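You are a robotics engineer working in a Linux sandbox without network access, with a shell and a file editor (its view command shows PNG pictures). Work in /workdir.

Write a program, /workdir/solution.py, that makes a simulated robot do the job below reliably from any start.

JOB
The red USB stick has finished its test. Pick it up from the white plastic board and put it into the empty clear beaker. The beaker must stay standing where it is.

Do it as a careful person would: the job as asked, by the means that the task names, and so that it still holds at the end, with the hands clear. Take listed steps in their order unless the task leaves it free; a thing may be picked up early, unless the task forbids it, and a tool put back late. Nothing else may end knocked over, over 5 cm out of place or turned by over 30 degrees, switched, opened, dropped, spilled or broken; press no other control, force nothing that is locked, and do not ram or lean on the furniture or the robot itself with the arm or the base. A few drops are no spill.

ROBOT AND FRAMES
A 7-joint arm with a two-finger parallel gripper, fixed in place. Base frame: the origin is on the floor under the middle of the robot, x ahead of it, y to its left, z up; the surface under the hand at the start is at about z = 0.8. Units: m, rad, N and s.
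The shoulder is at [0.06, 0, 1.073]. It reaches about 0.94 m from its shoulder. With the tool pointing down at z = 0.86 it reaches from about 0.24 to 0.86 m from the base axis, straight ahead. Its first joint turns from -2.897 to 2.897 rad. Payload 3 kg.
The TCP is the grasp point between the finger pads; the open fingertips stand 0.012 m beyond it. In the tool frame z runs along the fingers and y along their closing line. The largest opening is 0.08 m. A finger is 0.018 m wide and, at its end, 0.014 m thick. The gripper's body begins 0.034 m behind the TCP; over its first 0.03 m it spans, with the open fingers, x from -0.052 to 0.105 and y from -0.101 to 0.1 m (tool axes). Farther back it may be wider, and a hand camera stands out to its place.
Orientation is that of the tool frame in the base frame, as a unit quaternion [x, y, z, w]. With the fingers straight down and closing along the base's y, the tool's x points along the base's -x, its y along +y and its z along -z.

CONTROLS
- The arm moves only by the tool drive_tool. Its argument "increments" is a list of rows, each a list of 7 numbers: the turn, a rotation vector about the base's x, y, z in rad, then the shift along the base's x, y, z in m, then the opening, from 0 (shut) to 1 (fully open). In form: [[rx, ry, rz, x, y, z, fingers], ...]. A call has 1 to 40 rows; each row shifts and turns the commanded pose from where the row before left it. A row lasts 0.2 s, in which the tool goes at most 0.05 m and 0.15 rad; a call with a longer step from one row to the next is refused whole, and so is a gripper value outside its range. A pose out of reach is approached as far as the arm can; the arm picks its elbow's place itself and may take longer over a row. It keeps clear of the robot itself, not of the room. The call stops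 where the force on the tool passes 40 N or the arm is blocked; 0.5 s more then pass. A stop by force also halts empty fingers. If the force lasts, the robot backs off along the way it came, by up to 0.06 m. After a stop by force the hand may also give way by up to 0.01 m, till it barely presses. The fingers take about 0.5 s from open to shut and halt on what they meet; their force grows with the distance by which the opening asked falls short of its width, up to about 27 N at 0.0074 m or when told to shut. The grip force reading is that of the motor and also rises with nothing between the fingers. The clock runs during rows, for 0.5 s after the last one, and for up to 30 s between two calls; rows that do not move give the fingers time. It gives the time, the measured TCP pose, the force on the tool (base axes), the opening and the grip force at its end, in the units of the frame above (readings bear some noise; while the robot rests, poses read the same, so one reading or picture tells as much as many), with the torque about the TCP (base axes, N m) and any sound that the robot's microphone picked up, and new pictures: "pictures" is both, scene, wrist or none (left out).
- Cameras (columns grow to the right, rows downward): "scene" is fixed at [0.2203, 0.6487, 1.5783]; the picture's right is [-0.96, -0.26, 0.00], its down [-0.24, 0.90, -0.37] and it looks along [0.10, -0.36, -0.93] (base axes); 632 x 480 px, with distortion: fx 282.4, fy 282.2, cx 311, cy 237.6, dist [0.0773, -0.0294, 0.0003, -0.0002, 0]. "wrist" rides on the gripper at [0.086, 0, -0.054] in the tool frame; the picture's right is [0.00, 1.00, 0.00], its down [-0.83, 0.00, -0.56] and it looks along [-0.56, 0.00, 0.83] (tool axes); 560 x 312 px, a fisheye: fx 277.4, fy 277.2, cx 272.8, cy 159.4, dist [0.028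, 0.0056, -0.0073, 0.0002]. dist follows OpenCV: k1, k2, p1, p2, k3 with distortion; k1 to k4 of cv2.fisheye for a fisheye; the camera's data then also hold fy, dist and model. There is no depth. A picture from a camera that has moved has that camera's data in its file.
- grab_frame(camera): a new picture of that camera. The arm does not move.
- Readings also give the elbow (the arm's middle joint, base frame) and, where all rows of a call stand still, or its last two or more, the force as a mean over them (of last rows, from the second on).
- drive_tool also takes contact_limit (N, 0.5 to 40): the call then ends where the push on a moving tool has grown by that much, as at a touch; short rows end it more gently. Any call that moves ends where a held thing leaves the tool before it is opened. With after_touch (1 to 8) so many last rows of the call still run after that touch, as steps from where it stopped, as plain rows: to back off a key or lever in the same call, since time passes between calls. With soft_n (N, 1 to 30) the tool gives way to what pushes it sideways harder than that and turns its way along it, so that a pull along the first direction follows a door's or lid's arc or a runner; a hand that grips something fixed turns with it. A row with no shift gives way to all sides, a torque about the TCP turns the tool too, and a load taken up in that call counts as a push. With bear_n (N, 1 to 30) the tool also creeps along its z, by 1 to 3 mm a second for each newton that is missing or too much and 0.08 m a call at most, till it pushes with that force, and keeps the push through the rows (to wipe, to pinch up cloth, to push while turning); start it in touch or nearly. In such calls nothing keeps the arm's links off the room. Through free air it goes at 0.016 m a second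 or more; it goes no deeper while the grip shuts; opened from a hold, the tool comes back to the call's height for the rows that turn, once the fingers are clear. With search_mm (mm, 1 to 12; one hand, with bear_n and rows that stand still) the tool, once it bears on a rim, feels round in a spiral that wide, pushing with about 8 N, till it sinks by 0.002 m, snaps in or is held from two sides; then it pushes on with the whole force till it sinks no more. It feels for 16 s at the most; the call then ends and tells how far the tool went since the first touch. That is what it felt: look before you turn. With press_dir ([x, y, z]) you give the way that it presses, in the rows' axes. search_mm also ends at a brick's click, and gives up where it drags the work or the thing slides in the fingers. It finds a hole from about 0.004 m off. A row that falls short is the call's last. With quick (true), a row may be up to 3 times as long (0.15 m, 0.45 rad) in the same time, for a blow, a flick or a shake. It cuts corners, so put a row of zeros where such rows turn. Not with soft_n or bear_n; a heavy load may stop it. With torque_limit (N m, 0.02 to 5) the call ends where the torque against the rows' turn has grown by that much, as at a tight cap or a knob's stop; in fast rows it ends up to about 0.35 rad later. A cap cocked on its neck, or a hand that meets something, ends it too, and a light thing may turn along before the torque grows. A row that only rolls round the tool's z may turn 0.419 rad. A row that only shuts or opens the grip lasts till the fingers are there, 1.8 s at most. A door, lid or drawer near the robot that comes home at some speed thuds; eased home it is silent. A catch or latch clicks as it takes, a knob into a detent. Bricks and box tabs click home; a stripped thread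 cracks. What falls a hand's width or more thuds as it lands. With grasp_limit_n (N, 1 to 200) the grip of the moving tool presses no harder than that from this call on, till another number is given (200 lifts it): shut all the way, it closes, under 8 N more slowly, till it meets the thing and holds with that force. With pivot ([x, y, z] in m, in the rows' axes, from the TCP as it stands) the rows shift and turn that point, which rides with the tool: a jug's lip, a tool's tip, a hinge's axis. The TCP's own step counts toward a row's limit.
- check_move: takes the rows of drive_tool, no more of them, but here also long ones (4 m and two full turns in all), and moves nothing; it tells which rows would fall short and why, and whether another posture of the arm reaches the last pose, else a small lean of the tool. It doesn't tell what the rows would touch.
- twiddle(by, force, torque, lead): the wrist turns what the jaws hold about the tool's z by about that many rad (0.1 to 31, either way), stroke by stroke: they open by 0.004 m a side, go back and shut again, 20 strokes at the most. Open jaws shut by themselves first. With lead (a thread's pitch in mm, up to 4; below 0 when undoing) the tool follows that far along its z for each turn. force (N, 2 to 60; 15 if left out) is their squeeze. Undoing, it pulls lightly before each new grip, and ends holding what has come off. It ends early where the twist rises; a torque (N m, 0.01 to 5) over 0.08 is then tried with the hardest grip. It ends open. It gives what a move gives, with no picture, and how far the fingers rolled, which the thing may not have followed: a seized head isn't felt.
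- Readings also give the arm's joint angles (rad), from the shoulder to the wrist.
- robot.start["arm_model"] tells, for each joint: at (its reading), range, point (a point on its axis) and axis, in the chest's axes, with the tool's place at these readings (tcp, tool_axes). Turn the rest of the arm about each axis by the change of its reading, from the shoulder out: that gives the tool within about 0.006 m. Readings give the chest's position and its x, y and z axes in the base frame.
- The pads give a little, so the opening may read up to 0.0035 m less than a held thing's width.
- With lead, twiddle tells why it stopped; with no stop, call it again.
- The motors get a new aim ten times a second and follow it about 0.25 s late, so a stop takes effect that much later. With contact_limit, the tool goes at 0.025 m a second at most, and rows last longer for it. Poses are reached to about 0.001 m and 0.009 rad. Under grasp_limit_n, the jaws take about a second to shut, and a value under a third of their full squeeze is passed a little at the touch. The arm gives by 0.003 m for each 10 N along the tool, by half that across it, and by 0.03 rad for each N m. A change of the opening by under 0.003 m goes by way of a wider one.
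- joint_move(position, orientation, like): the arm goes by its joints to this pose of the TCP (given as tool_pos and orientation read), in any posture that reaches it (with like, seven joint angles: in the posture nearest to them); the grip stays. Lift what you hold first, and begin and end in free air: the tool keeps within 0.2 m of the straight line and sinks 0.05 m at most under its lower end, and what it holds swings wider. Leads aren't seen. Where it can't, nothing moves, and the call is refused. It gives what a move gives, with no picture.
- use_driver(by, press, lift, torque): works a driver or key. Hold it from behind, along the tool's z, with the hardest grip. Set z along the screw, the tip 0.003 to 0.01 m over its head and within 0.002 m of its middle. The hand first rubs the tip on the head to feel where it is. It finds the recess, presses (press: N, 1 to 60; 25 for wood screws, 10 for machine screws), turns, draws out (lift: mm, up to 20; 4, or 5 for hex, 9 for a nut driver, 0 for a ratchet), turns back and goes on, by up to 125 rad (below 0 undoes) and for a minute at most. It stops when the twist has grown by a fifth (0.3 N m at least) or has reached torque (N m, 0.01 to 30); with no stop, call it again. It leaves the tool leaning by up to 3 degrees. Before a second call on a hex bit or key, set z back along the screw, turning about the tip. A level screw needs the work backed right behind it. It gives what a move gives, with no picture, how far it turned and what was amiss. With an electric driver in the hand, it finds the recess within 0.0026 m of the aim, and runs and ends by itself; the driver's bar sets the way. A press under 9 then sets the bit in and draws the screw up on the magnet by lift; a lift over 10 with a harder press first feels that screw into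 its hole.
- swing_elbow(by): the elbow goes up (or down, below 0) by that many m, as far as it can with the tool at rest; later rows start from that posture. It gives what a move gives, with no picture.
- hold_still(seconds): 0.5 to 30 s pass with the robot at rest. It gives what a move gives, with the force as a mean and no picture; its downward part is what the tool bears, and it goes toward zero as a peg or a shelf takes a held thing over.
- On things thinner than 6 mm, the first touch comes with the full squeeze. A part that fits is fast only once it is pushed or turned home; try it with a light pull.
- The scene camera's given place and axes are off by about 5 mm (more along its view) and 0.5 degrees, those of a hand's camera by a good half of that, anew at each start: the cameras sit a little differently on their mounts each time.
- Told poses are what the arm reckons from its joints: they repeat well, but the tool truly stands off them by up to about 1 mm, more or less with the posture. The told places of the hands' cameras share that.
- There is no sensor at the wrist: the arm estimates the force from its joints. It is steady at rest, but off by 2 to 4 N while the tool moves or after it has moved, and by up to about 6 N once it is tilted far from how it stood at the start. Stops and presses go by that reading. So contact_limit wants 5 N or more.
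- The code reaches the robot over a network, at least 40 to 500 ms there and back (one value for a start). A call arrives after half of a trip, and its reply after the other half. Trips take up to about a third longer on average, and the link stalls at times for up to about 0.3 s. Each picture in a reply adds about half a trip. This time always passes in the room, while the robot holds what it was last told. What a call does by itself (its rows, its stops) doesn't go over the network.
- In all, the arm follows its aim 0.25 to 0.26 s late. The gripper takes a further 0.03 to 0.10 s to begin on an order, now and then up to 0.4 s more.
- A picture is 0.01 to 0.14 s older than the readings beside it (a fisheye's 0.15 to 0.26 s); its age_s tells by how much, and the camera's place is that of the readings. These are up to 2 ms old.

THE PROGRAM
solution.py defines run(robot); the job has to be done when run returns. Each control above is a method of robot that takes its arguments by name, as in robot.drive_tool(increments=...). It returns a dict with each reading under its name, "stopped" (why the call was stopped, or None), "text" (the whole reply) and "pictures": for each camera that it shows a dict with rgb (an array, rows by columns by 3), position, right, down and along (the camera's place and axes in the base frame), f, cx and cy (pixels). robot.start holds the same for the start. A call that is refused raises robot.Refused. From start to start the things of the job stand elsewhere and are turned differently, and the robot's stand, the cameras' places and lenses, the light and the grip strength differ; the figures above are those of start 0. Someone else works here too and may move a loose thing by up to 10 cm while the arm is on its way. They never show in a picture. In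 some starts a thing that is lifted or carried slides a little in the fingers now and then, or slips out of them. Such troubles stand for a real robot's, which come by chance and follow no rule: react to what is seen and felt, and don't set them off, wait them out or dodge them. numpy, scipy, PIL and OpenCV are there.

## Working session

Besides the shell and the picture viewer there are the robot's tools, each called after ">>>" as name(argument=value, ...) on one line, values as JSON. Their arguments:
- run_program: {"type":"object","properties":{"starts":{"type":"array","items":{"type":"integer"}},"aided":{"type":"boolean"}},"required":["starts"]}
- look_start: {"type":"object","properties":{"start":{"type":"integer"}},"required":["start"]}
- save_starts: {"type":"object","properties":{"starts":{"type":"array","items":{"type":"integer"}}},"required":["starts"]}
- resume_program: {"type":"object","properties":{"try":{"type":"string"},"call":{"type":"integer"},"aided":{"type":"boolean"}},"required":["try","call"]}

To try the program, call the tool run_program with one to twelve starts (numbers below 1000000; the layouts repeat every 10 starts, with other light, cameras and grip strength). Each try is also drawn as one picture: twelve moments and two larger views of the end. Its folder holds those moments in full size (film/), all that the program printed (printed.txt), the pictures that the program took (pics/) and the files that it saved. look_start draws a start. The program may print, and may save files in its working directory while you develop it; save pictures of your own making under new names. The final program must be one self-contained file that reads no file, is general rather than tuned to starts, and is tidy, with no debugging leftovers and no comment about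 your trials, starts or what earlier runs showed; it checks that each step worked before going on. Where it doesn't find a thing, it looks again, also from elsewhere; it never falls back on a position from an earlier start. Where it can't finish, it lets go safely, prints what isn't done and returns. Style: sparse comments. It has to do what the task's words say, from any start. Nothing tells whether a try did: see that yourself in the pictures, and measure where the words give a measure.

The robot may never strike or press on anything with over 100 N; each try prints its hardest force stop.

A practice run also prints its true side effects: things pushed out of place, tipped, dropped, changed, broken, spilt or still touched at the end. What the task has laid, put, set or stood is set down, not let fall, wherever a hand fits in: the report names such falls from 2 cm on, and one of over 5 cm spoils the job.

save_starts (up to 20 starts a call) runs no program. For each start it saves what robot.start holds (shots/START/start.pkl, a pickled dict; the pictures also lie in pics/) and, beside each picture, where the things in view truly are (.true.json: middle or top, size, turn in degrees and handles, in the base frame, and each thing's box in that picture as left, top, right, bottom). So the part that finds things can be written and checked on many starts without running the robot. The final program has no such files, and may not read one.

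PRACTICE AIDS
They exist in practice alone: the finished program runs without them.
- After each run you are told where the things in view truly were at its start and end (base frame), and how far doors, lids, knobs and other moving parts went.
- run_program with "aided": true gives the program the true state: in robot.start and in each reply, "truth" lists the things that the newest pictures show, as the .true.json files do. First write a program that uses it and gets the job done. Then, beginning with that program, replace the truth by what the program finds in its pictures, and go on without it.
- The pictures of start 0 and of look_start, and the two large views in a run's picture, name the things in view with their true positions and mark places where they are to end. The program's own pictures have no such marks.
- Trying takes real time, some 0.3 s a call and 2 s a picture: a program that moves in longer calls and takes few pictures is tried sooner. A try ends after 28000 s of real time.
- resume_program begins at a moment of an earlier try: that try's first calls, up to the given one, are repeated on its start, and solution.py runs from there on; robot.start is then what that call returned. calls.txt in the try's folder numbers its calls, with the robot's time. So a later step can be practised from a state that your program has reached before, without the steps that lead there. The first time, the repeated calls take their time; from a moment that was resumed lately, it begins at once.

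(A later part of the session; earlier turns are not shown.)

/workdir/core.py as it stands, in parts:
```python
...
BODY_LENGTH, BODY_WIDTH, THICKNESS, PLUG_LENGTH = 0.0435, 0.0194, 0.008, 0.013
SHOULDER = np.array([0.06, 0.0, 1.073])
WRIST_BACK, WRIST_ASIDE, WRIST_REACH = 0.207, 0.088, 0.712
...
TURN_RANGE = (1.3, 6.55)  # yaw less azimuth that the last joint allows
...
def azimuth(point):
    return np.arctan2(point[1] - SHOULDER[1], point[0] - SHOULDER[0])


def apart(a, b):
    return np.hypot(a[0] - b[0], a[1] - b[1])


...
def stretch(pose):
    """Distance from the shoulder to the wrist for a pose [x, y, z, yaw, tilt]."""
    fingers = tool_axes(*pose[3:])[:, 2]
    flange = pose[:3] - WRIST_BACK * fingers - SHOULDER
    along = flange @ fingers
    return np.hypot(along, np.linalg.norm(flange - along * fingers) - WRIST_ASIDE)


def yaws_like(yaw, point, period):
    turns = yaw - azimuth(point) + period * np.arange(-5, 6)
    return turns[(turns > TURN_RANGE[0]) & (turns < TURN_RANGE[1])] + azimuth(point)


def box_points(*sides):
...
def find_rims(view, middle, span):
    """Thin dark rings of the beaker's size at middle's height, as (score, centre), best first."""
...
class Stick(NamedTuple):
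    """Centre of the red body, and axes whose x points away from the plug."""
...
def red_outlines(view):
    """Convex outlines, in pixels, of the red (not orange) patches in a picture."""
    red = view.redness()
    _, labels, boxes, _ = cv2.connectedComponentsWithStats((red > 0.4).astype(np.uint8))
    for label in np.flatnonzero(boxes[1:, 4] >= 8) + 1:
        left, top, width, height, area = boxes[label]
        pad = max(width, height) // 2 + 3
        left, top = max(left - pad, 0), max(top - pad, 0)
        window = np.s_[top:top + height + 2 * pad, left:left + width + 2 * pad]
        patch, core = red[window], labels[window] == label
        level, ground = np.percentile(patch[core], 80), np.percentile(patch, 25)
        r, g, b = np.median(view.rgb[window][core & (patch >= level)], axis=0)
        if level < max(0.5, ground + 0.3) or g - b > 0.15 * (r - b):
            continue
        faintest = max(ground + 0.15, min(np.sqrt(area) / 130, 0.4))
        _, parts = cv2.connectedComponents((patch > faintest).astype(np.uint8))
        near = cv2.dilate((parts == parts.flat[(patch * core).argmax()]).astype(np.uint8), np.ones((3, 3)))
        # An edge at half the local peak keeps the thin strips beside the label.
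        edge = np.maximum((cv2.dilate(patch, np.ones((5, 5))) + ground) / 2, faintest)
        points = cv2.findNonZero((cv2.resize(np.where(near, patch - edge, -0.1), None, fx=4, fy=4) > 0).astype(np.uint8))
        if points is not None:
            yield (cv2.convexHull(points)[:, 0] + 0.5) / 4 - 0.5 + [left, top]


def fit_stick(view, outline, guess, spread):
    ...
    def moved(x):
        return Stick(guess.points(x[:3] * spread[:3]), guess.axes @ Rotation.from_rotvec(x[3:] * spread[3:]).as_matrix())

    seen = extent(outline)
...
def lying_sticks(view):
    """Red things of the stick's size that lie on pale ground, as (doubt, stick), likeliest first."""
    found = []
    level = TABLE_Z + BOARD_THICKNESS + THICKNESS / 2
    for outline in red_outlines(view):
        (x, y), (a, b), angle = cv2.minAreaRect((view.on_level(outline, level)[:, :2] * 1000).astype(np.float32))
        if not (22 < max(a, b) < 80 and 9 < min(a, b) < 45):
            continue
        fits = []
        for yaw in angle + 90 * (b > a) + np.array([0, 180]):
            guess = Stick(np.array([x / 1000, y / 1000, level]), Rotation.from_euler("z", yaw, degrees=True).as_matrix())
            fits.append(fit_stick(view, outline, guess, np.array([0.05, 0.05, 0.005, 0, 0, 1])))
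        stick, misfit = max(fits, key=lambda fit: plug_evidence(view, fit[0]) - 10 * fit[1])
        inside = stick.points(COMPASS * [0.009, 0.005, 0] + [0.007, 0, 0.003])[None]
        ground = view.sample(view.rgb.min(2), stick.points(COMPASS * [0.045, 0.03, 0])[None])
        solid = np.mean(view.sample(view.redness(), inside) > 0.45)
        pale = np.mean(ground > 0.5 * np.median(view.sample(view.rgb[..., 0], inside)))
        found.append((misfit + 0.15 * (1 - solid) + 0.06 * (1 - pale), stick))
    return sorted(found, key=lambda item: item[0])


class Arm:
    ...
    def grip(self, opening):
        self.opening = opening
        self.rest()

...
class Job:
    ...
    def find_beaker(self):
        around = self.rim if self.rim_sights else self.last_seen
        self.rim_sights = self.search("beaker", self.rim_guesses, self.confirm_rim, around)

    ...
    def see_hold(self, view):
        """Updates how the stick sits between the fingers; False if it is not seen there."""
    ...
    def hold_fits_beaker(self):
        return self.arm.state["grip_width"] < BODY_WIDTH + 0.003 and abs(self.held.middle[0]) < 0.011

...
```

```bash
cd /workdir && cat core.py | sed -n 381,720p
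```

```text
        self.state = self.robot.drive_tool(increments=[[0] * 6 + [self.opening / FULL_OPENING]], **options)

    def grip(self, opening):
        self.opening = opening
        self.rest()

    def look(self):
        self.rest(pictures="wrist")
        picture = {**self.state["pictures"]["wrist"], "position": self.position + self.rotation @ self.camera_place,
                   **{k: self.rotation @ axis for k, axis in self.camera_axes.items()}}
        if self.opening == USUAL_OPENING:
            mount, match = find_mount(picture, self.position, self.rotation, self.state["grip_width"])
            if match > self.mount_match:
                self.mount, self.mount_match = mount, match
        return View(picture, self.mount)

    def overview(self):
        return View(self.robot.grab_frame(camera="scene")["pictures"]["scene"])

    def take_posture(self, joints):
        start = self.robot.start
        model = start["arm_model"]
        point, rotation = np.array(model["tcp"]), Rotation.from_quat(start["orientation"])
        for i in reversed(range(7)):
            turn = Rotation.from_rotvec(np.multiply(model["axis"][i], joints[i] - model["at"][i]))
            point, rotation = model["point"][i] + turn.apply(point - model["point"][i]), turn * rotation
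        try:
            self.state = self.robot.joint_move(position=(point + start["chest position"]).tolist(),
                                               orientation=rotation.as_quat().tolist(), like=list(map(float, joints)))
        except self.robot.Refused:
            return False
        return not self.state["stopped"]

    def unfold(self, bearing):
        """Brings the elbow up; a forearm that is caught behind the stand's pole is first raised over it."""
        ready = [bearing, -0.1, 0, 2.0, 0, 1.2, 0]
        if self.take_posture(ready):
            return
        for swing in (0.4, -0.4, 0.7):
            aside = azimuth(self.position) + swing
            self.take_posture(self.state["joint angles"] + swing * np.eye(7)[0])
            self.take_posture([aside, -0.5, 0, 0.95, 0, 1.3, 0])
            if self.take_posture([bearing, -0.5, 0, 0.95, 0, 1.3, 0]):
                self.take_posture([bearing, -0.8, 0, 2.1, 0, 1.5, 0])
            if self.take_posture(ready):
                return
        raise Failure("the arm cannot swing over the table")


class Job:
    def __init__(self, robot):
        self.arm = Arm(robot)
        self.views = [View(picture) for picture in robot.start["pictures"].values()]
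        guesses, sure = self.stick_guesses(), self.stick_guesses(SURE)
        self.last_seen = guesses[0] if guesses else self.arm.position
        self.free_spot = sure[0] if sure else None
        self.rim_sights = []
        self.grasped = self.held = None
        self.grasp_tilt = 0
        self.missed = []

    def look(self):
        self.views = [self.arm.look()]
        return self.views[0]

    def hover(self, point, z, turn, tilt=0.0):
        """Goes over a point, or as near to that as the arm reaches with ease."""
        pose = np.r_[point[:2], z, azimuth(point) + turn, tilt]
        while stretch(pose) > WRIST_REACH - 0.02:
            pose[:3] -= 0.01 * heading(azimuth(point))
        self.arm.travel(pose)

    def present_turn(self):
        return np.clip(self.arm.pose[3] - azimuth(self.arm.position), *TURN_RANGE)

    def search(self, name, guesses, confirm, around):
        """Tries what the latest pictures suggest, then new pictures from ever further off."""
        bearing = azimuth(around)
        lookouts = [(around, 0.25, 2.3), (around, 0.33, 4.3)]
        lookouts += [(SHOULDER + 0.52 * heading(min(bearing + swing, LAST_BEARING)), 0.35, np.pi)
                     for swing in (0, -0.7, 0.7, -1.4, 1.4)]
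        for lookout in [None] + lookouts:
            if lookout:
                point, height, turn = lookout
                self.hover(point, TABLE_Z + height, turn)
                self.views = [self.look(), self.arm.overview()]
            for guess in guesses()[:2]:
                result = confirm(guess)
                if result is not None:
                    return result
        raise Failure(f"the {name} was not found")

    def stick_guesses(self, limit=0.3):
        found = sorted((item for view in self.views for item in lying_sticks(view)), key=lambda item: item[0])
        return [stick.centre for doubt, stick in found if doubt < limit and apart(stick.centre, SHOULDER) < 1]

    def stick_in_view(self):
        for doubt, stick in lying_sticks(self.look()):
            if doubt < SURE and abs(stick.centre[2] - TABLE_Z - 0.012) < 0.02:
                self.last_seen = stick.centre
                return stick
        return None

    def confirm_stick(self, guess):
        for turn in (self.present_turn(), 4.7):
            self.hover(guess, LOOK_Z - 0.01, turn)
            stick = self.stick_in_view()
            if stick:
                return stick
        return None

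    def find_stick(self):
        stick = self.search("red USB stick", self.stick_guesses, self.confirm_stick, self.last_seen)
        if self.free_spot is None:
            self.free_spot = stick.centre
        return stick

    @property
    def rim(self):
        pictures, pixels = zip(*self.rim_sights)
        return triangulate([View(picture, self.arm.mount) for picture in pictures], pixels)

    def rim_guesses(self):
        middle = at_height(self.last_seen, TABLE_Z + BEAKER_HEIGHT)
        found = sorted((item for view in self.views for item in find_rims(view, middle, 0.6)), key=lambda item: -item[0])
        return [centre for score, centre in found if score > 0.38 and apart(centre, SHOULDER) < 1]

    def confirm_rim(self, guess):
        """Sights the rim from opposite sides, which cancels most of the camera's error."""
        sights = []
        for turn in sorted((2.1, 2.1 + np.pi), key=lambda turn: abs(turn - self.present_turn())):
            self.hover(guess, LOOK_Z, turn)
            view = self.look()
            score, centre = find_rims(view, guess, 0.12)[0]
            centre, share = trace_rim(view, centre)
            if score < 0.4 or share < 0.4 or sights and apart(centre, guess) > 0.025:
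                return None
            sights.append((view.picture, view.project(centre)))
            guess = centre
        return sights

    def find_beaker(self):
        around = self.rim if self.rim_sights else self.last_seen
        self.rim_sights = self.search("beaker", self.rim_guesses, self.confirm_rim, around)

    def beaker_stands_still(self, view):
        rim = self.rim
        score, centre = find_rims(view, rim, 0.006)[0]
        centre, share = trace_rim(view, centre)
        return min(score, share) > 0.25 and apart(centre, rim) < 0.006

    def awkwardness(self, pose, opening, rim):
        """Cost of a low pose for stretching the arm and crowding the beaker; infinite if unsafe."""
        reach = max(stretch(pose), stretch(at_height(pose, TRAVEL_Z)))
        gap = clearance(pose, opening, rim) if reach < WRIST_REACH else 0
        if gap < 0.004:
            return np.inf
        return 10 * max(reach - WRIST_REACH + 0.02, 0) + 15 * max(0.025 - gap, 0)

    def plan_grasp(self, stick):
        """The plainest grasp that can be reached: the pose at touch-down and the opening."""
        plans, rim, present = [], self.rim, self.arm.pose[3]
        floor = stick.centre[2] - THICKNESS / 2
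        for skew in np.arange(-5, 7) * np.pi / 12:
            opening = min(USUAL_OPENING + 0.04 * abs(np.sin(skew)), FULL_OPENING)
            yaws = yaws_like(stick.yaw + skew, stick.centre, np.pi)
            for yaw, tilt, shift in product(yaws, (0, 0.2, 0.4, 0.6, -0.25), (0, -0.01, 0.018)):
                z = floor + FINGERTIP * np.cos(tilt) + FINGER_HALF_WIDTH * abs(np.sin(tilt))
                pose = np.r_[(stick.middle + (0.002 + shift) * stick.axes[:, 0])[:2], z, yaw, tilt]
                repeats = sum(apart(pose, old) < 0.015 and abs(np.sin(yaw - old[3])) < 0.2 for old in self.missed)
                cost = abs(skew) + abs(tilt) + 60 * abs(shift) + 0.03 * abs(yaw - present) + 0.2 * repeats
                plans.append((cost + self.awkwardness(pose, opening, rim), pose, opening))
        for cost, pose, opening in sorted(plans, key=lambda plan: plan[0])[:25]:
            if cost < np.inf and self.arm.reaches(pose):
                return pose, opening
        raise Failure("the stick lies where the hand cannot get at it")

    def approach(self, pose, height):
        if self.arm.travel(pose + [0, 0, height, 0, 0]):
            return True
        self.missed.append(pose)
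        self.withdraw()
        self.find_beaker()
        return False

    def line_up(self, stick):
        """Follows the stick until it is seen right under the fingers; None if it is lost."""
        for _ in range(6):
            aim = stick
            stick = self.approach(self.plan_grasp(aim)[0], 0.045) and self.stick_in_view()
            if not stick:
                return None
            if apart(stick.middle, aim.middle) < 0.012 and abs(np.sin(stick.yaw - aim.yaw)) < 0.2:
                return stick
        return None

    def pick(self, stick):
        arm = self.arm
        stick = self.line_up(stick)
        if not stick:
            return False
        pose, arm.opening = self.plan_grasp(stick)
        if not self.approach(pose, 0.01):
            return False
        view = self.look()
        if not any(apart(view.on_level(o, stick.centre[2]).mean(0), stick.centre) < 0.015 for o in red_outlines(view)):
            return False
        if arm.touch(pose[2] - 0.018):
            arm.grip(0)
        if not arm.holding:
            self.missed.append(pose)
            return False
        along = heading(pose[3]) * np.sign(np.cos(stick.yaw - pose[3]))
        centre = arm.position + along * ((stick.centre - arm.position) @ along) + UP * (stick.centre[2] - pose[2])
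        squared = Stick(centre, np.column_stack([along, np.cross(UP, along), UP]))
        self.grasped = self.held = squared.seen_from(arm.position, arm.rotation)
        self.grasp_tilt = pose[4]
        arm.go(at_height(arm.pose, TRAVEL_Z), step=0.02)
        return arm.holding

    def see_hold(self, view):
        """Updates how the stick sits between the fingers; False if it is not seen there."""
        frame = self.arm.position, self.arm.rotation
        guess = self.grasped.carried_by(*frame)
        spread = np.array([0.004, 0.002, 0.002, 0.03, 0.06, 0.05])
        fits = [fit_stick(view, outline, guess, spread) for outline in red_outlines(view)
                if apart(outline.mean(0), view.project(guess.centre)) < 60]
        stick, misfit = min(fits, key=lambda fit: fit[1], default=(None, np.inf))
        if misfit < 0.025:
            self.held = stick.seen_from(*frame)
        return misfit < 0.1

    def hold_fits_beaker(self):
        return self.arm.state["grip_width"] < BODY_WIDTH + 0.003 and abs(self.held.middle[0]) < 0.011

    def drop_pose(self, yaw, tilt, nudge=0.0):
        """The pose that has the whole stick centred in the beaker, just below its rim."""
        rim = self.rim
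        place = rim + nudge * heading(yaw) - tool_axes(yaw, tilt) @ self.held.middle
        return np.r_[place[:2], rim[2] - 0.005, yaw, tilt]

    def plan_drop(self):
        bearing = azimuth(self.rim)
        turn = np.clip(self.arm.pose[3] - bearing, TURN_RANGE[0] + 0.2, TURN_RANGE[1] - 0.2)
        for turn, tilt in [(turn, 0), (np.pi, 0), (2 * np.pi, 0.2), (2 * np.pi, 0.4)]:
            pose = self.drop_pose(bearing + turn, tilt)
            if stretch(pose) < WRIST_REACH and self.arm.reaches(pose):
                return bearing + turn, tilt
        raise Failure("the beaker is out of reach")

    def put_in(self):
        """Carries the stick over and lowers it, checking hold and beaker; lets go only inside the rim."""
        arm = self.arm
        if not self.hold_fits_beaker():
            return self.set_down()
        attitude = self.plan_drop()
        arm.travel(at_height(self.drop_pose(*attitude), TRAVEL_Z))
        above = 0.036 + BODY_LENGTH / 2 * abs((tool_axes(*attitude) @ self.held.axes)[2, 0])
        for nudge in (None, 0, 0.003, -0.003):
            view = self.look()
            if not arm.holding:
                return None
            if not (self.see_hold(view) and self.hold_fits_beaker()):
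                return self.set_down()
            if not self.beaker_stands_still(view):
                break
            if nudge is not None:
                pose = self.drop_pose(*attitude, nudge)
                inside = arm.go(at_height(pose, arm.position[2]), pose, step=0.002, contact_limit=6)
                if inside and self.beaker_stands_still(self.look()):
                    return arm.grip(BODY_WIDTH + 0.005)
            arm.go(self.drop_pose(*attitude) + [0, 0, above, 0, 0], step=0.006, contact_limit=10)
        return self.find_beaker()

    def set_down(self):
        """Lays the stick back on the board, as level as it was picked up."""
        arm, rim = self.arm, self.rim
        z = TABLE_Z + BOARD_THICKNESS + FINGERTIP
        opening = np.clip(arm.state["grip_width"] + 0.015, USUAL_OPENING, FULL_OPENING)
        yaws = yaws_like(arm.pose[3], self.free_spot, np.pi / 5)
        pose = min((np.r_[self.free_spot[:2], z, yaw, self.grasp_tilt] for yaw in yaws),
                   key=lambda pose: self.awkwardness(pose, opening, rim) + 0.03 * abs(pose[3] - arm.pose[3]))
        arm.travel(pose + [0, 0, 0.02, 0, 0])
        if arm.holding:
            arm.touch(z - 0.018)
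        arm.grip(opening)

    def withdraw(self):
        arm = self.arm
        arm.go(at_height(arm.pose, max(arm.position[2], LOOK_Z)), step=0.02)
        if not arm.holding:
            arm.grip(USUAL_OPENING)

    def look_into_beaker(self):
        self.hover(self.rim, LOOK_Z + 0.02, self.present_turn(), 0.55)
        return self.look()

    def stick_is_in_beaker(self):
        view = self.look_into_beaker()
        if not self.beaker_stands_still(view):
            self.find_beaker()
            view = self.look_into_beaker()
        patches = (view.on_level(outline, TABLE_Z + 0.01) for outline in red_outlines(view))
        return any(apart(points.mean(0), self.rim) < 0.025 and 0.015 < np.ptp(points, axis=0).max() < 0.06
                   for points in patches)

    def do(self):
        arm, first_views = self.arm, self.views
        arm.unfold(min(azimuth(self.last_seen), LAST_BEARING))
        self.find_beaker()
        self.views = self.views + first_views
        for _ in range(12):
            if not arm.holding:
                stick = self.find_stick()
                if apart(stick.middle, self.rim) < RIM_RADIUS / 2:
                    return
                if not self.pick(stick):
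                    self.withdraw()
                    continue
            self.put_in()
            if not arm.holding:
                self.last_seen = arm.position
                self.withdraw()
                if self.stick_is_in_beaker():
                    return
        raise Failure("the stick could not be got into the beaker")


def run(robot):
    job = Job(robot)
    try:
        job.do()
        print("Done: the red USB stick lies in the beaker.")
    except (Failure, robot.Refused) as reason:
        if job.arm.holding:
            job.set_down()
        job.withdraw()
        print("Not done:", reason)
```

```bash
cd /workdir && cp core.py core_v1.py && python3 - <<'EOF'
s = open('core.py').read()

def rep(a, b):
    global s
    assert s.count(a) == 1, (s.count(a), a)
    s = s.replace(a, b)

rep('''        points = cv2.findNonZero((cv2.resize(np.where(near, patch - edge, -0.1), None, fx=4, fy=4) > 0).astype(np.uint8))
''', '''        excess = cv2.resize(np.where(near, patch - edge, -0.1), None, fx=4, fy=4)
        points = cv2.findNonZero((excess > 0).astype(np.uint8))
''')
rep('''        return Stick(guess.points(x[:3] * spread[:3]), guess.axes @ Rotation.from_rotvec(x[3:] * spread[3:]).as_matrix())
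''', '''        shift, turn = np.split(x * spread, 2)
        return Stick(guess.points(shift), guess.axes @ Rotation.from_rotvec(turn).as_matrix())
''')
rep('''            guess = Stick(np.array([x / 1000, y / 1000, level]), Rotation.from_euler("z", yaw, degrees=True).as_matrix())
''', '''            axes = Rotation.from_euler("z", yaw, degrees=True).as_matrix()
            guess = Stick(np.array([x / 1000, y / 1000, level]), axes)
''')
rep('''        found = sorted((item for view in self.views for item in find_rims(view, middle, 0.6)), key=lambda item: -item[0])
        return''', '''        found = [item for view in self.views for item in find_rims(view, middle, 0.6)]
        found.sort(key=lambda item: -item[0])
        return''')
rep('''        while stretch(pose) > WRIST_REACH - 0.02:
''', '''        while stretch(pose) > WRIST_REACH - 0.02 and apart(pose, SHOULDER) > 0.4:
''')
rep('''def yaws_like(yaw, point, period):
    turns = yaw - azimuth(point) + period * np.arange(-5, 6)
    return turns[(turns > TURN_RANGE[0]) & (turns < TURN_RANGE[1])] + azimuth(point)
''', '''def yaws_like(yaw, point, period):
    """The yaws, whole periods from yaw, that the hand can take over a point."""
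    low, high = azimuth(point) + TURN_RANGE
    return np.arange(low + (yaw - low) % period, high, period)
''')
rep('''        if not self.hold_fits_beaker():
            return self.set_down()
''', '''        if not self.hold_fits_beaker():
            self.set_down()
            return
''')
rep('''            if not arm.holding:
                return None
            if not (self.see_hold(view) and self.hold_fits_beaker()):
                return self.set_down()
''', '''            if not arm.holding:
                return
            if not (self.see_hold(view) and self.hold_fits_beaker()):
                self.set_down()
                return
''')
rep('''                    return arm.grip(BODY_WIDTH + 0.005)
''', '''                    arm.grip(BODY_WIDTH + 0.005)
                    return
''')
rep('''        return self.find_beaker()

    def set_down''', '''        self.find_beaker()

    def set_down''')
open('core.py', 'w').write(s)
EOF
awk 'length>120{print FILENAME": "FNR": "length}' core.py
python3 - <<'EOF'
import sys; sys.path.insert(0,'/workdir')
import numpy as np, core, core_v1
rng=np.random.default_rng(0)
bad=0
for _ in range(2000):
    y=rng.uniform(-7,9); p=rng.uniform(-.8,.8,3)
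    a=core.yaws_like(y,p,np.pi); b=core_v1.yaws_like(y,p,np.pi)
    if len(a)!=len(b) or not np.allclose(a,b): bad+=1
print('differences',bad, core.yaws_like(1.,np.array([.3,.4,0]),np.pi/5))
EOF
python3 -m pyflakes core.py 2>/dev/null; cp core.py solution.py; wc -l solution.py
```

```text
differences 0 [2.88495559 3.51327412 4.14159265 4.76991118 5.39822972 6.02654825
 6.65486678 7.28318531]
726 solution.py
```

>>> run_program(starts=[100,101,102,103,104,105,106,107,108,109])

```text
start 100: the program ran to its end; ended at 58 s after 29 calls; force stops 0; side effects: none; picture: runs/014_start100/film.png
truly, at the start (base frame, m): usb stick middle [0.316, 0.751, 0.817], turned 91.0 degrees; lab beaker middle [0.045, 0.496, 0.847], turned 15.0 degrees; crimp pin middle [0.169, 0.403, 0.803], turned -157.0 degrees; red test lead middle [0.361, 0.496, 0.803]
truly, at the end (base frame, m): usb stick middle [0.046, 0.498, 0.808], turned 172.0 degrees; lab beaker middle [0.046, 0.498, 0.847], turned 15.0 degrees; crimp pin middle [0.169, 0.403, 0.803], turned -157.0 degrees; folded cardboard strip middle [-0.164, 0.743, 0.852], turned 47.0 degrees; red test lead middle [0.361, 0.496, 0.803]; white plastic board middle [0.252, 0.753, 0.806], turned 45.0 degrees
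truly, parts that move: pendant reverse key slides from 0 (shut) to 2 (open) mm: -0 at the start, -0 to -0 on the way, -0 at the end; pendant stop key slides from 0 (shut) to 2 (open) mm: -0 at the start, -0 to -0 on the way, -0 at the end; pendant minus key slides from 0 (shut) to 2 (open) mm: -0 at the start, -0 to -0 on the way, -0 at the end; pendant run key slides from 0 (shut) to 2 (open) mm: -0 at the start, -0 to -0 on the way, -0 at the end; pendant power key slides from 0 (shut) to 2 (open) mm: -0 at the start, -0 to -0 on the way, -0 at the end; emergency stop button slides from 0 (shut) to 5 (open) mm: 0 at the start, 0 to 0 on the way, 0 at the end; pendant plus key slides from 0 (shut) to 2 (open) mm: -0 at the start, -0 to -0 on the way, -0 at the end
Done: the red USB stick lies in the beaker.

start 101: the program ran to its end; ended at 57 s after 29 calls; force stops 0; side effects: none; picture: runs/014_start101/film.png
truly, at the start (base frame, m): usb stick middle [0.289, 0.735, 0.817], turned 54.0 degrees; lab beaker middle [0.136, 0.419, 0.847], turned 149.0 degrees; red test lead middle [0.396, 0.39, 0.803]; crimp pin middle [0.204, 0.297, 0.803], turned -157.0 degrees
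truly, at the end (base frame, m): usb stick middle [0.134, 0.419, 0.808], turned 54.0 degrees; lab beaker middle [0.136, 0.419, 0.847], turned 149.0 degrees; crimp pin middle [0.204, 0.297, 0.803], turned -157.0 degrees; red test lead middle [0.396, 0.39, 0.803]; white plastic board middle [0.287, 0.647, 0.806], turned 45.0 degrees; folded cardboard strip middle [-0.129, 0.636, 0.852], turned 47.0 degrees
truly, parts that move: emergency stop button slides from 0 (shut) to 5 (open) mm: 0 at the start, 0 to 0 on the way, 0 at the end; pendant minus key slides from 0 (shut) to 2 (open) mm: -0 at the start, -0 to -0 on the way, -0 at the end; pendant run key slides from 0 (shut) to 2 (open) mm: -0 at the start, -0 to -0 on the way, -0 at the end; pendant reverse key slides from 0 (shut) to 2 (open) mm: -0 at the start, -0 to -0 on the way, -0 at the end; pendant stop key slides from 0 (shut) to 2 (open) mm: -0 at the start, -0 to -0 on the way, -0 at the end; pendant plus key slides from 0 (shut) to 2 (open) mm: -0 at the start, -0 to -0 on the way, -0 at the end; pendant power key slides from 0 (shut) to 2 (open) mm: -0 at the start, -0 to -0 on the way, -0 at the end; blue button slides from 0 (shut) to 4 (open) mm: -0 at the start, -0 to -0 on the way, -0 at the end
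Done: the red USB stick lies in the beaker.

start 102: the program ran to its end; ended at 48 s after 28 calls; force stops 0; side effects: none; picture: runs/014_start102/film.png
truly, at the start (base frame, m): usb stick middle [0.233, 0.625, 0.817], turned -167.0 degrees; lab beaker middle [0.017, 0.519, 0.847], turned 53.0 degrees; folded cardboard strip middle [-0.129, 0.636, 0.852], turned 47.0 degrees
truly, at the end (base frame, m): usb stick middle [0.019, 0.526, 0.808], turned 175.0 degrees; lab beaker middle [0.017, 0.519, 0.847], turned 53.0 degrees; folded cardboard strip middle [-0.129, 0.636, 0.852], turned 47.0 degrees; crimp pin middle [0.204, 0.297, 0.803], turned -157.0 degrees; white plastic board middle [0.287, 0.647, 0.806], turned 45.0 degrees; red test lead middle [0.396, 0.39, 0.803]
Done: the red USB stick lies in the beaker.

start 103: the program ran to its end; ended at 54 s after 29 calls; force stops 0; side effects: none; picture: runs/014_start103/film.png
truly, at the start (base frame, m): usb stick middle [0.254, 0.52, 0.817], turned -73.0 degrees; lab beaker middle [0.109, 0.445, 0.847], turned 159.0 degrees; red test lead middle [0.361, 0.425, 0.803]
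truly, at the end (base frame, m): usb stick middle [0.107, 0.445, 0.808], turned -74.0 degrees; lab beaker middle [0.109, 0.445, 0.847], turned 159.0 degrees; crimp pin middle [0.169, 0.332, 0.803], turned -157.0 degrees; red test lead middle [0.361, 0.425, 0.803]; white plastic board middle [0.252, 0.682, 0.806], turned 45.0 degrees; folded cardboard strip middle [-0.164, 0.672, 0.852], turned 47.0 degrees
truly, parts that move: pendant reverse key slides from 0 (shut) to 2 (open) mm: -0 at the start, -0 to -0 on the way, -0 at the end; pendant stop key slides from 0 (shut) to 2 (open) mm: -0 at the start, -0 to -0 on the way, -0 at the end; pendant minus key slides from 0 (shut) to 2 (open) mm: -0 at the start, -0 to -0 on the way, -0 at the end; pendant power key slides from 0 (shut) to 2 (open) mm: -0 at the start, -0 to -0 on the way, -0 at the end; pendant run key slides from 0 (shut) to 2 (open) mm: -0 at the start, -0 to -0 on the way, -0 at the end; emergency stop button slides from 0 (shut) to 5 (open) mm: 0 at the start, 0 to 0 on the way, 0 at the end; pendant plus key slides from 0 (shut) to 2 (open) mm: -0 at the start, -0 to -0 on the way, -0 at the end
Done: the red USB stick lies in the beaker.

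start 104: the program ran to its end; ended at 60 s after 29 calls; force stops 0; side effects: none; picture: runs/014_start104/film.png
truly, at the start (base frame, m): usb stick middle [0.316, 0.675, 0.817], turned 60.0 degrees; lab beaker middle [0.13, 0.479, 0.847], turned 0.0 degrees; folded cardboard strip middle [-0.164, 0.672, 0.852], turned 48.0 degrees
truly, at the end (base frame, m): usb stick middle [0.131, 0.482, 0.808], turned 47.0 degrees; lab beaker middle [0.131, 0.479, 0.847], turned 0.0 degrees; white plastic board middle [0.251, 0.682, 0.806], turned 45.0 degrees; red test lead middle [0.361, 0.425, 0.803]; folded cardboard strip middle [-0.164, 0.672, 0.852], turned 48.0 degrees; camera target plate middle [0.445, 0.68, 0.813], turned 44.0 degrees; crimp pin middle [0.497, 0.572, 0.803], turned 76.0 degrees
truly, parts that move: pendant reverse key slides from 0 (shut) to 2 (open) mm: -0 at the start, -0 to -0 on the way, -0 at the end; pendant stop key slides from 0 (shut) to 2 (open) mm: -0 at the start, -0 to -0 on the way, -0 at the end; pendant minus key slides from 0 (shut) to 2 (open) mm: -0 at the start, -0 to -0 on the way, -0 at the end; pendant run key slides from 0 (shut) to 2 (open) mm: -0 at the start, -0 to -0 on the way, -0 at the end; pendant power key slides from 0 (shut) to 2 (open) mm: -0 at the start, -0 to -0 on the way, -0 at the end; emergency stop button slides from 0 (shut) to 5 (open) mm: 0 at the start, 0 to 0 on the way, 0 at the end; pendant plus key slides from 0 (shut) to 2 (open) mm: -0 at the start, -0 to -0 on the way, -0 at the end
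Done: the red USB stick lies in the beaker.

start 105: the program ran to its end; ended at 87 s after 48 calls; force stops 0; side effects: none; picture: runs/014_start105/film.png
truly, at the start (base frame, m): usb stick middle [0.288, 0.694, 0.817], turned -15.0 degrees; lab beaker middle [-0.011, 0.504, 0.847], turned 7.0 degrees; red test lead middle [0.361, 0.425, 0.803]; crimp pin middle [0.169, 0.332, 0.803], turned -157.0 degrees; camera target plate middle [0.445, 0.68, 0.813], turned 44.0 degrees
truly, at the end (base frame, m): usb stick middle [-0.01, 0.507, 0.808], turned -158.0 degrees; lab beaker middle [-0.01, 0.503, 0.847], turned 7.0 degrees; folded cardboard strip middle [-0.164, 0.672, 0.852], turned 48.0 degrees; crimp pin middle [0.169, 0.332, 0.803], turned -157.0 degrees; white plastic board middle [0.251, 0.682, 0.806], turned 45.0 degrees; red test lead middle [0.361, 0.425, 0.803]
truly, parts that move: pendant reverse key slides from 0 (shut) to 2 (open) mm: -0 at the start, -0 to -0 on the way, -0 at the end; pendant minus key slides from 0 (shut) to 2 (open) mm: -0 at the start, -0 to -0 on the way, -0 at the end; pendant stop key slides from 0 (shut) to 2 (open) mm: -0 at the start, -0 to -0 on the way, -0 at the end; pendant run key slides from 0 (shut) to 2 (open) mm: -0 at the start, -0 to -0 on the way, -0 at the end; emergency stop button slides from 0 (shut) to 5 (open) mm: 0 at the start, 0 to 0 on the way, 0 at the end; pendant power key slides from 0 (shut) to 2 (open) mm: -0 at the start, -0 to -0 on the way, -0 at the end; pendant plus key slides from 0 (shut) to 2 (open) mm: -0 at the start, -0 to -0 on the way, -0 at the end
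Done: the red USB stick lies in the beaker.

start 106: the program ran to its end; ended at 101 s after 62 calls; force stops 0; side effects: none; picture: runs/014_start106/film.png
truly, at the start (base frame, m): usb stick middle [0.644, 0.287, 0.817], turned -37.0 degrees; lab beaker middle [0.363, 0.458, 0.847], turned -101.0 degrees; folded cardboard strip middle [0.359, 0.641, 0.852], turned 3.0 degrees
truly, at the end (base frame, m): usb stick middle [0.363, 0.457, 0.808], turned -28.0 degrees; lab beaker middle [0.364, 0.458, 0.847], turned -100.0 degrees; folded cardboard strip middle [0.359, 0.641, 0.852], turned 3.0 degrees; crimp pin middle [0.354, 0.165, 0.803], turned 158.0 degrees; white plastic board middle [0.66, 0.354, 0.806], turned 0.0 degrees
truly, parts that move: pendant stop key slides from 0 (shut) to 2 (open) mm: -0 at the start, -0 to -0 on the way, -0 at the end; pendant run key slides from 0 (shut) to 2 (open) mm: -0 at the start, -0 to -0 on the way, -0 at the end; emergency stop button slides from 0 (shut) to 5 (open) mm: 0 at the start, 0 to 0 on the way, 0 at the end; pendant reverse key slides from 0 (shut) to 2 (open) mm: -0 at the start, -0 to -0 on the way, -0 at the end; pendant minus key slides from 0 (shut) to 2 (open) mm: -0 at the start, -0 to -0 on the way, -0 at the end; pendant power key slides from 0 (shut) to 2 (open) mm: -0 at the start, -0 to -0 on the way, -0 at the end; pendant plus key slides from 0 (shut) to 2 (open) mm: -0 at the start, -0 to -0 on the way, -0 at the end
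Done: the red USB stick lies in the beaker.

start 107: the program ran to its end; ended at 64 s after 33 calls; force stops 0; side effects: none; picture: runs/014_start107/film.png
truly, at the start (base frame, m): usb stick middle [0.226, 0.671, 0.817], turned -155.0 degrees; lab beaker middle [-0.01, 0.502, 0.847], turned 1.0 degrees
truly, at the end (base frame, m): usb stick middle [-0.009, 0.502, 0.808], turned -154.0 degrees; lab beaker middle [-0.011, 0.503, 0.847], turned 2.0 degrees; crimp pin middle [0.098, 0.332, 0.803], turned -157.0 degrees; folded cardboard strip middle [-0.235, 0.672, 0.852], turned 48.0 degrees; white plastic board middle [0.181, 0.682, 0.806], turned 45.0 degrees; red test lead middle [0.29, 0.425, 0.803]
truly, parts that move: pendant reverse key slides from 0 (shut) to 2 (open) mm: -0 at the start, -0 to -0 on the way, -0 at the end; pendant minus key slides from 0 (shut) to 2 (open) mm: -0 at the start, -0 to -0 on the way, -0 at the end; pendant stop key slides from 0 (shut) to 2 (open) mm: -0 at the start, -0 to -0 on the way, -0 at the end; pendant run key slides from 0 (shut) to 2 (open) mm: -0 at the start, -0 to -0 on the way, -0 at the end; emergency stop button slides from 0 (shut) to 5 (open) mm: 0 at the start, 0 to 0 on the way, 0 at the end; pendant power key slides from 0 (shut) to 2 (open) mm: -0 at the start, -0 to -0 on the way, -0 at the end; pendant plus key slides from 0 (shut) to 2 (open) mm: -0 at the start, -0 to -0 on the way, -0 at the end
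Done: the red USB stick lies in the beaker.

start 108: the program ran to its end; ended at 66 s after 33 calls; force stops 0; side effects: none; picture: runs/014_start108/film.png
truly, at the start (base frame, m): usb stick middle [0.237, 0.636, 0.817], turned -46.0 degrees; lab beaker middle [-0.003, 0.664, 0.847], turned 140.0 degrees; folded cardboard strip middle [-0.164, 0.743, 0.852], turned 48.0 degrees
truly, at the end (base frame, m): usb stick middle [-0.004, 0.665, 0.808], turned -42.0 degrees; lab beaker middle [-0.003, 0.664, 0.847], turned 140.0 degrees; folded cardboard strip middle [-0.164, 0.743, 0.852], turned 48.0 degrees; white plastic board middle [0.251, 0.753, 0.806], turned 45.0 degrees; crimp pin middle [0.169, 0.403, 0.803], turned -157.0 degrees; red test lead middle [0.361, 0.496, 0.803]
truly, parts that move: emergency stop button slides from 0 (shut) to 5 (open) mm: 0 at the start, 0 to 0 on the way, 0 at the end; pendant reverse key slides from 0 (shut) to 2 (open) mm: -0 at the start, -0 to -0 on the way, -0 at the end; pendant minus key slides from 0 (shut) to 2 (open) mm: -0 at the start, -0 to -0 on the way, -0 at the end; pendant stop key slides from 0 (shut) to 2 (open) mm: -0 at the start, -0 to -0 on the way, -0 at the end; pendant run key slides from 0 (shut) to 2 (open) mm: -0 at the start, -0 to -0 on the way, -0 at the end; pendant power key slides from 0 (shut) to 2 (open) mm: -0 at the start, -0 to -0 on the way, -0 at the end; pendant plus key slides from 0 (shut) to 2 (open) mm: -0 at the start, -0 to -0 on the way, -0 at the end
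Done: the red USB stick lies in the beaker.

start 109: the program ran to its end; ended at 61 s after 29 calls; force stops 0; side effects: none; picture: runs/014_start109/film.png
truly, at the start (base frame, m): usb stick middle [0.662, 0.266, 0.817], turned -101.0 degrees; lab beaker middle [0.389, 0.416, 0.847], turned 31.0 degrees; folded cardboard strip middle [0.359, 0.591, 0.852], turned 3.0 degrees; crimp pin middle [0.354, 0.115, 0.803], turned 158.0 degrees
truly, at the end (base frame, m): usb stick middle [0.391, 0.417, 0.808], turned -101.0 degrees; lab beaker middle [0.389, 0.416, 0.847], turned 30.0 degrees; folded cardboard strip middle [0.359, 0.591, 0.852], turned 3.0 degrees; white plastic board middle [0.66, 0.305, 0.806], turned 0.0 degrees; crimp pin middle [0.354, 0.115, 0.803], turned 158.0 degrees
truly, parts that move: pendant reverse key slides from 0 (shut) to 2 (open) mm: -0 at the start, -0 to -0 on the way, -0 at the end; pendant stop key slides from 0 (shut) to 2 (open) mm: -0 at the start, -0 to -0 on the way, -0 at the end; pendant minus key slides from 0 (shut) to 2 (open) mm: -0 at the start, -0 to -0 on the way, -0 at the end; pendant run key slides from 0 (shut) to 2 (open) mm: -0 at the start, -0 to -0 on the way, -0 at the end; pendant power key slides from 0 (shut) to 2 (open) mm: -0 at the start, -0 to -0 on the way, -0 at the end; emergency stop button slides from 0 (shut) to 5 (open) mm: 0 at the start, 0 to 0 on the way, 0 at the end; pendant plus key slides from 0 (shut) to 2 (open) mm: -0 at the start, -0 to -0 on the way, -0 at the end
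Done: the red USB stick lies in the beaker.
```

```bash
cd /workdir && cmp core.py solution.py && echo same && for s in 105 106 107 108; do echo "== $s"; cut -c1-170 runs/014_start$s/calls.txt; done; ls runs/014_start106 runs/014_start106/pics
```

```text
same
== 105
1 2.1 s joint_move
2 5.1 s drive_tool
3 5.8 s drive_tool
4 12.4 s drive_tool
5 13.2 s drive_tool
6 16.3 s drive_tool
7 17.1 s drive_tool
8 17.2 s check_move
9 19.1 s drive_tool
10 22.9 s drive_tool
11 23.6 s drive_tool
12 23.8 s check_move
13 25.7 s drive_tool
14 26.5 s drive_tool
15 30.0 s drive_tool
16 31.5 s drive_tool
17 33.4 s drive_tool
18 33.5 s check_move
19 36.4 s drive_tool
20 37.2 s drive_tool
21 38.8 s drive_tool
22 39.5 s drive_tool
23 44.2 s drive_tool
24 44.9 s drive_tool
25 47.0 s drive_tool
26 47.7 s drive_tool
27 52.3 s drive_tool
28 53.1 s drive_tool
29 55.1 s drive_tool
30 55.9 s drive_tool
31 59.4 s drive_tool
32 60.8 s drive_tool
33 63.6 s drive_tool
34 64.3 s drive_tool
35 70.9 s drive_tool
36 71.7 s drive_tool
37 71.8 s check_move
38 72.7 s drive_tool
39 73.5 s drive_tool
40 75.1 s drive_tool
41 75.9 s drive_tool
42 80.5 s drive_tool
43 81.2 s drive_tool
44 82.2 s drive_tool
45 83.8 s drive_tool
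46 84.7 s drive_tool
47 86.5 s drive_tool
48 87.3 s drive_tool
== 106
1 2.6 s joint_move
2 5.8 s drive_tool
3 6.5 s drive_tool
4 13.1 s drive_tool
5 13.9 s drive_tool
6 16.8 s drive_tool
7 17.5 s drive_tool
8 17.7 s check_move
9 22.3 s drive_tool
10 23.1 s drive_tool
11 23.2 s check_move
12 25.2 s drive_tool
13 26.0 s drive_tool
14 29.1 s drive_tool
15 30.1 s drive_tool
16 32.2 s drive_tool
17 32.3 s check_move
18 34.7 s drive_tool
19 35.5 s drive_tool
20 36.5 s drive_tool
21 37.8 s drive_tool
22 39.8 s drive_tool
23 40.5 s drive_tool
24 46.5 s drive_tool
25 47.3 s drive_tool
26 47.4 s grab_frame
27 49.2 s drive_tool
28 50.0 s drive_tool
29 50.2 s check_move
30 54.7 s drive_tool
31 55.5 s drive_tool
32 55.6 s check_move
33 57.6 s drive_tool
34 58.3 s drive_tool
35 61.6 s drive_tool
36 63.1 s drive_tool
37 65.1 s drive_tool
38 66.3 s drive_tool
39 67.2 s drive_tool
40 68.2 s drive_tool
41 69.0 s drive_tool
42 69.1 s check_move
43 73.7 s drive_tool
44 74.4 s drive_tool
45 74.6 s check_move
46 76.5 s drive_tool
47 77.3 s drive_tool
48 80.8 s drive_tool
49 81.7 s drive_tool
50 83.6 s drive_tool
51 83.7 s check_move
52 85.8 s drive_tool
53 86.6 s drive_tool
54 88.2 s drive_tool
55 88.9 s drive_tool
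56 93.3 s drive_tool
57 94.1 s drive_tool
58 95.4 s drive_tool
59 96.9 s drive_tool
60 97.8 s drive_tool
61 99.8 s drive_tool
62 100.5 s drive_tool
== 107
1 6.0 s joint_move
2 8.7 s joint_move
3 11.5 s joint_move
4 13.5 s joint_move
5 16.2 s drive_tool
6 17.1 s drive_tool
7 23.9 s drive_tool
8 24.7 s drive_tool
9 27.6 s drive_tool
10 28.5 s drive_tool
11 28.9 s check_move
12 33.7 s drive_tool
13 34.6 s drive_tool
14 34.9 s check_move
15 36.9 s drive_tool
16 37.8 s drive_tool
17 41.4 s drive_tool
18 43.0 s drive_tool
19 45.1 s drive_tool
20 45.2 s check_move
21 48.0 s drive_tool
22 48.9 s drive_tool
23 50.7 s drive_tool
24 51.6 s drive_tool
25 56.4 s drive_tool
26 57.3 s drive_tool
27 58.8 s drive_tool
28 60.4 s drive_tool
29 61.5 s drive_tool
30 63.4 s drive_tool
31 64.3 s drive_tool
== 108
1 3.3 s joint_move
2 6.5 s drive_tool
3 7.5 s drive_tool
4 14.4 s drive_tool
5 15.3 s drive_tool
6 18.2 s drive_tool
7 19.1 s drive_tool
8 19.6 s check_move
9 22.6 s drive_tool
10 26.5 s drive_tool
11 27.5 s drive_tool
12 27.9 s check_move
13 29.7 s drive_tool
14 33.6 s drive_tool
15 34.6 s drive_tool
16 35.1 s check_move
17 37.2 s drive_tool
18 38.1 s drive_tool
19 42.1 s drive_tool
20 43.3 s drive_tool
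21 45.6 s drive_tool
22 45.9 s check_move
23 48.6 s drive_tool
24 49.5 s drive_tool
25 51.4 s drive_tool
26 52.4 s drive_tool
27 57.1 s drive_tool
28 58.1 s drive_tool
29 59.3 s drive_tool
30 61.1 s drive_tool
31 62.2 s drive_tool
32 64.4 s drive_tool
33 65.4 s drive_tool
runs/014_start106:
calls.txt
film
film.png
pics
printed.txt
solution.py

runs/014_start106/pics:
000_scene.json
000_scene.png
000_wrist.json
000_wrist.png
004_wrist.json
004_wrist.png
007_wrist.json
007_wrist.png
009_wrist.json
009_wrist.png
013_wrist.json
013_wrist.png
016_wrist.json
016_wrist.png
024_wrist.json
024_wrist.png
029_wrist.json
029_wrist.png
032_wrist.json
032_wrist.png
033_scene.json
033_scene.png
035_wrist.json
035_wrist.png
039_wrist.json
039_wrist.png
042_wrist.json
042_wrist.png
051_wrist.json
051_wrist.png
055_wrist.json
055_wrist.png
058_wrist.json
058_wrist.png
066_wrist.json
066_wrist.png
068_wrist.json
068_wrist.png
071_wrist.json
071_wrist.png
077_wrist.json
077_wrist.png
```

View /workdir/runs/014_start106/film.png

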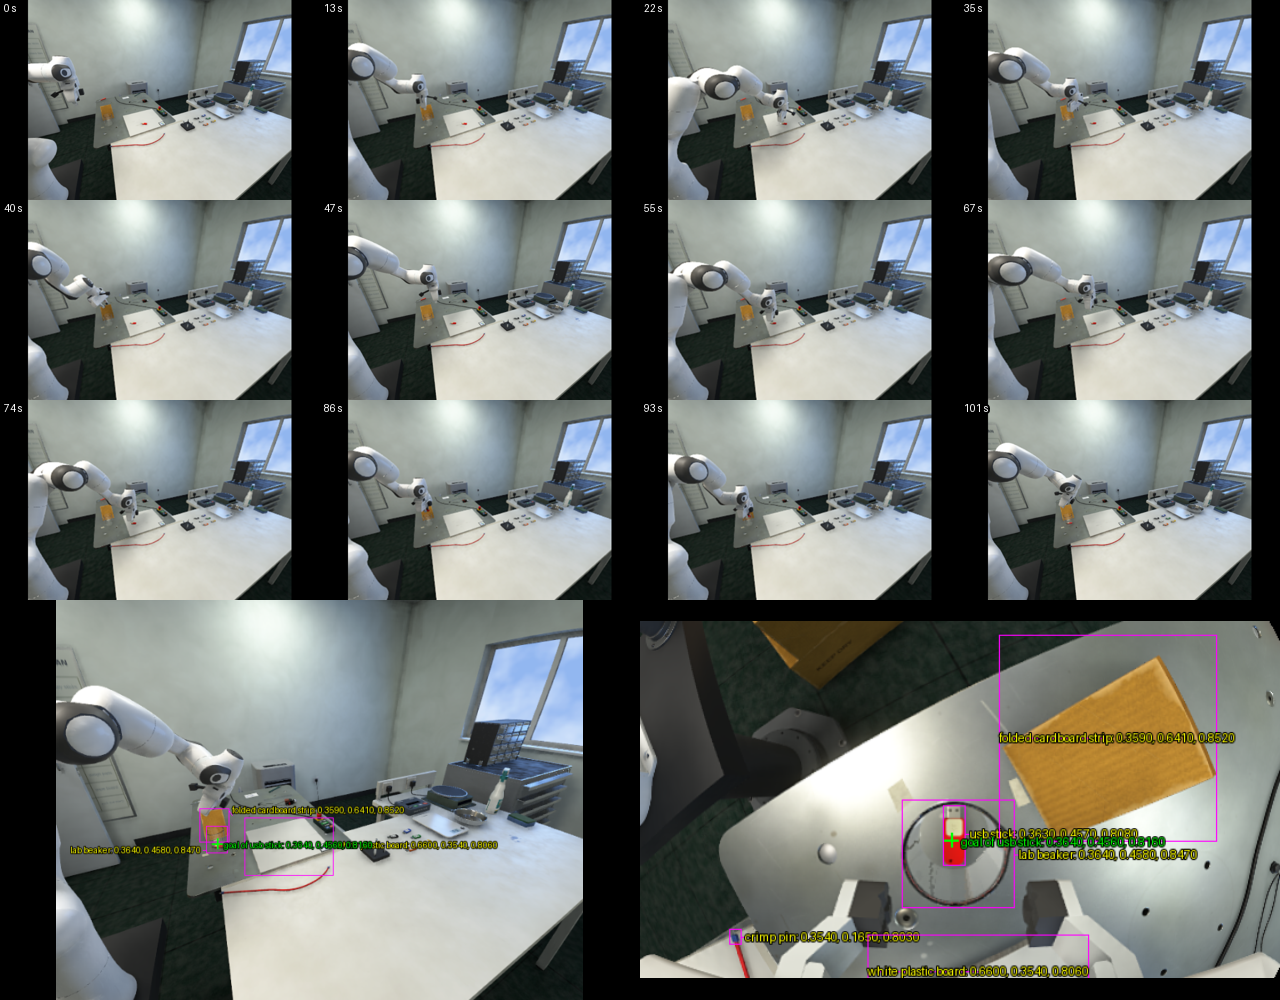

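```bash
cd /workdir && python3 - <<'EOF'
import glob, cv2, numpy as np, os
for s in (105,106,108):
    fs=sorted(glob.glob(f'runs/014_start{s}/pics/*_wrist.png'))[3:]
    ims=[]
    for f in fs:
        im=cv2.resize(cv2.imread(f),(392,218),interpolation=cv2.INTER_AREA)
        cv2.putText(im,os.path.basename(f)[:3],(4,18),0,0.6,(0,255,255),2)
        ims.append(im)
    while len(ims)%4: ims.append(np.zeros_like(ims[0]))
    cv2.imwrite(f'/workdir/m_{s}.png',np.vstack([np.hstack(ims[i:i+4]) for i in range(0,len(ims),4)]))
EOF
```

```text
(no output)
```

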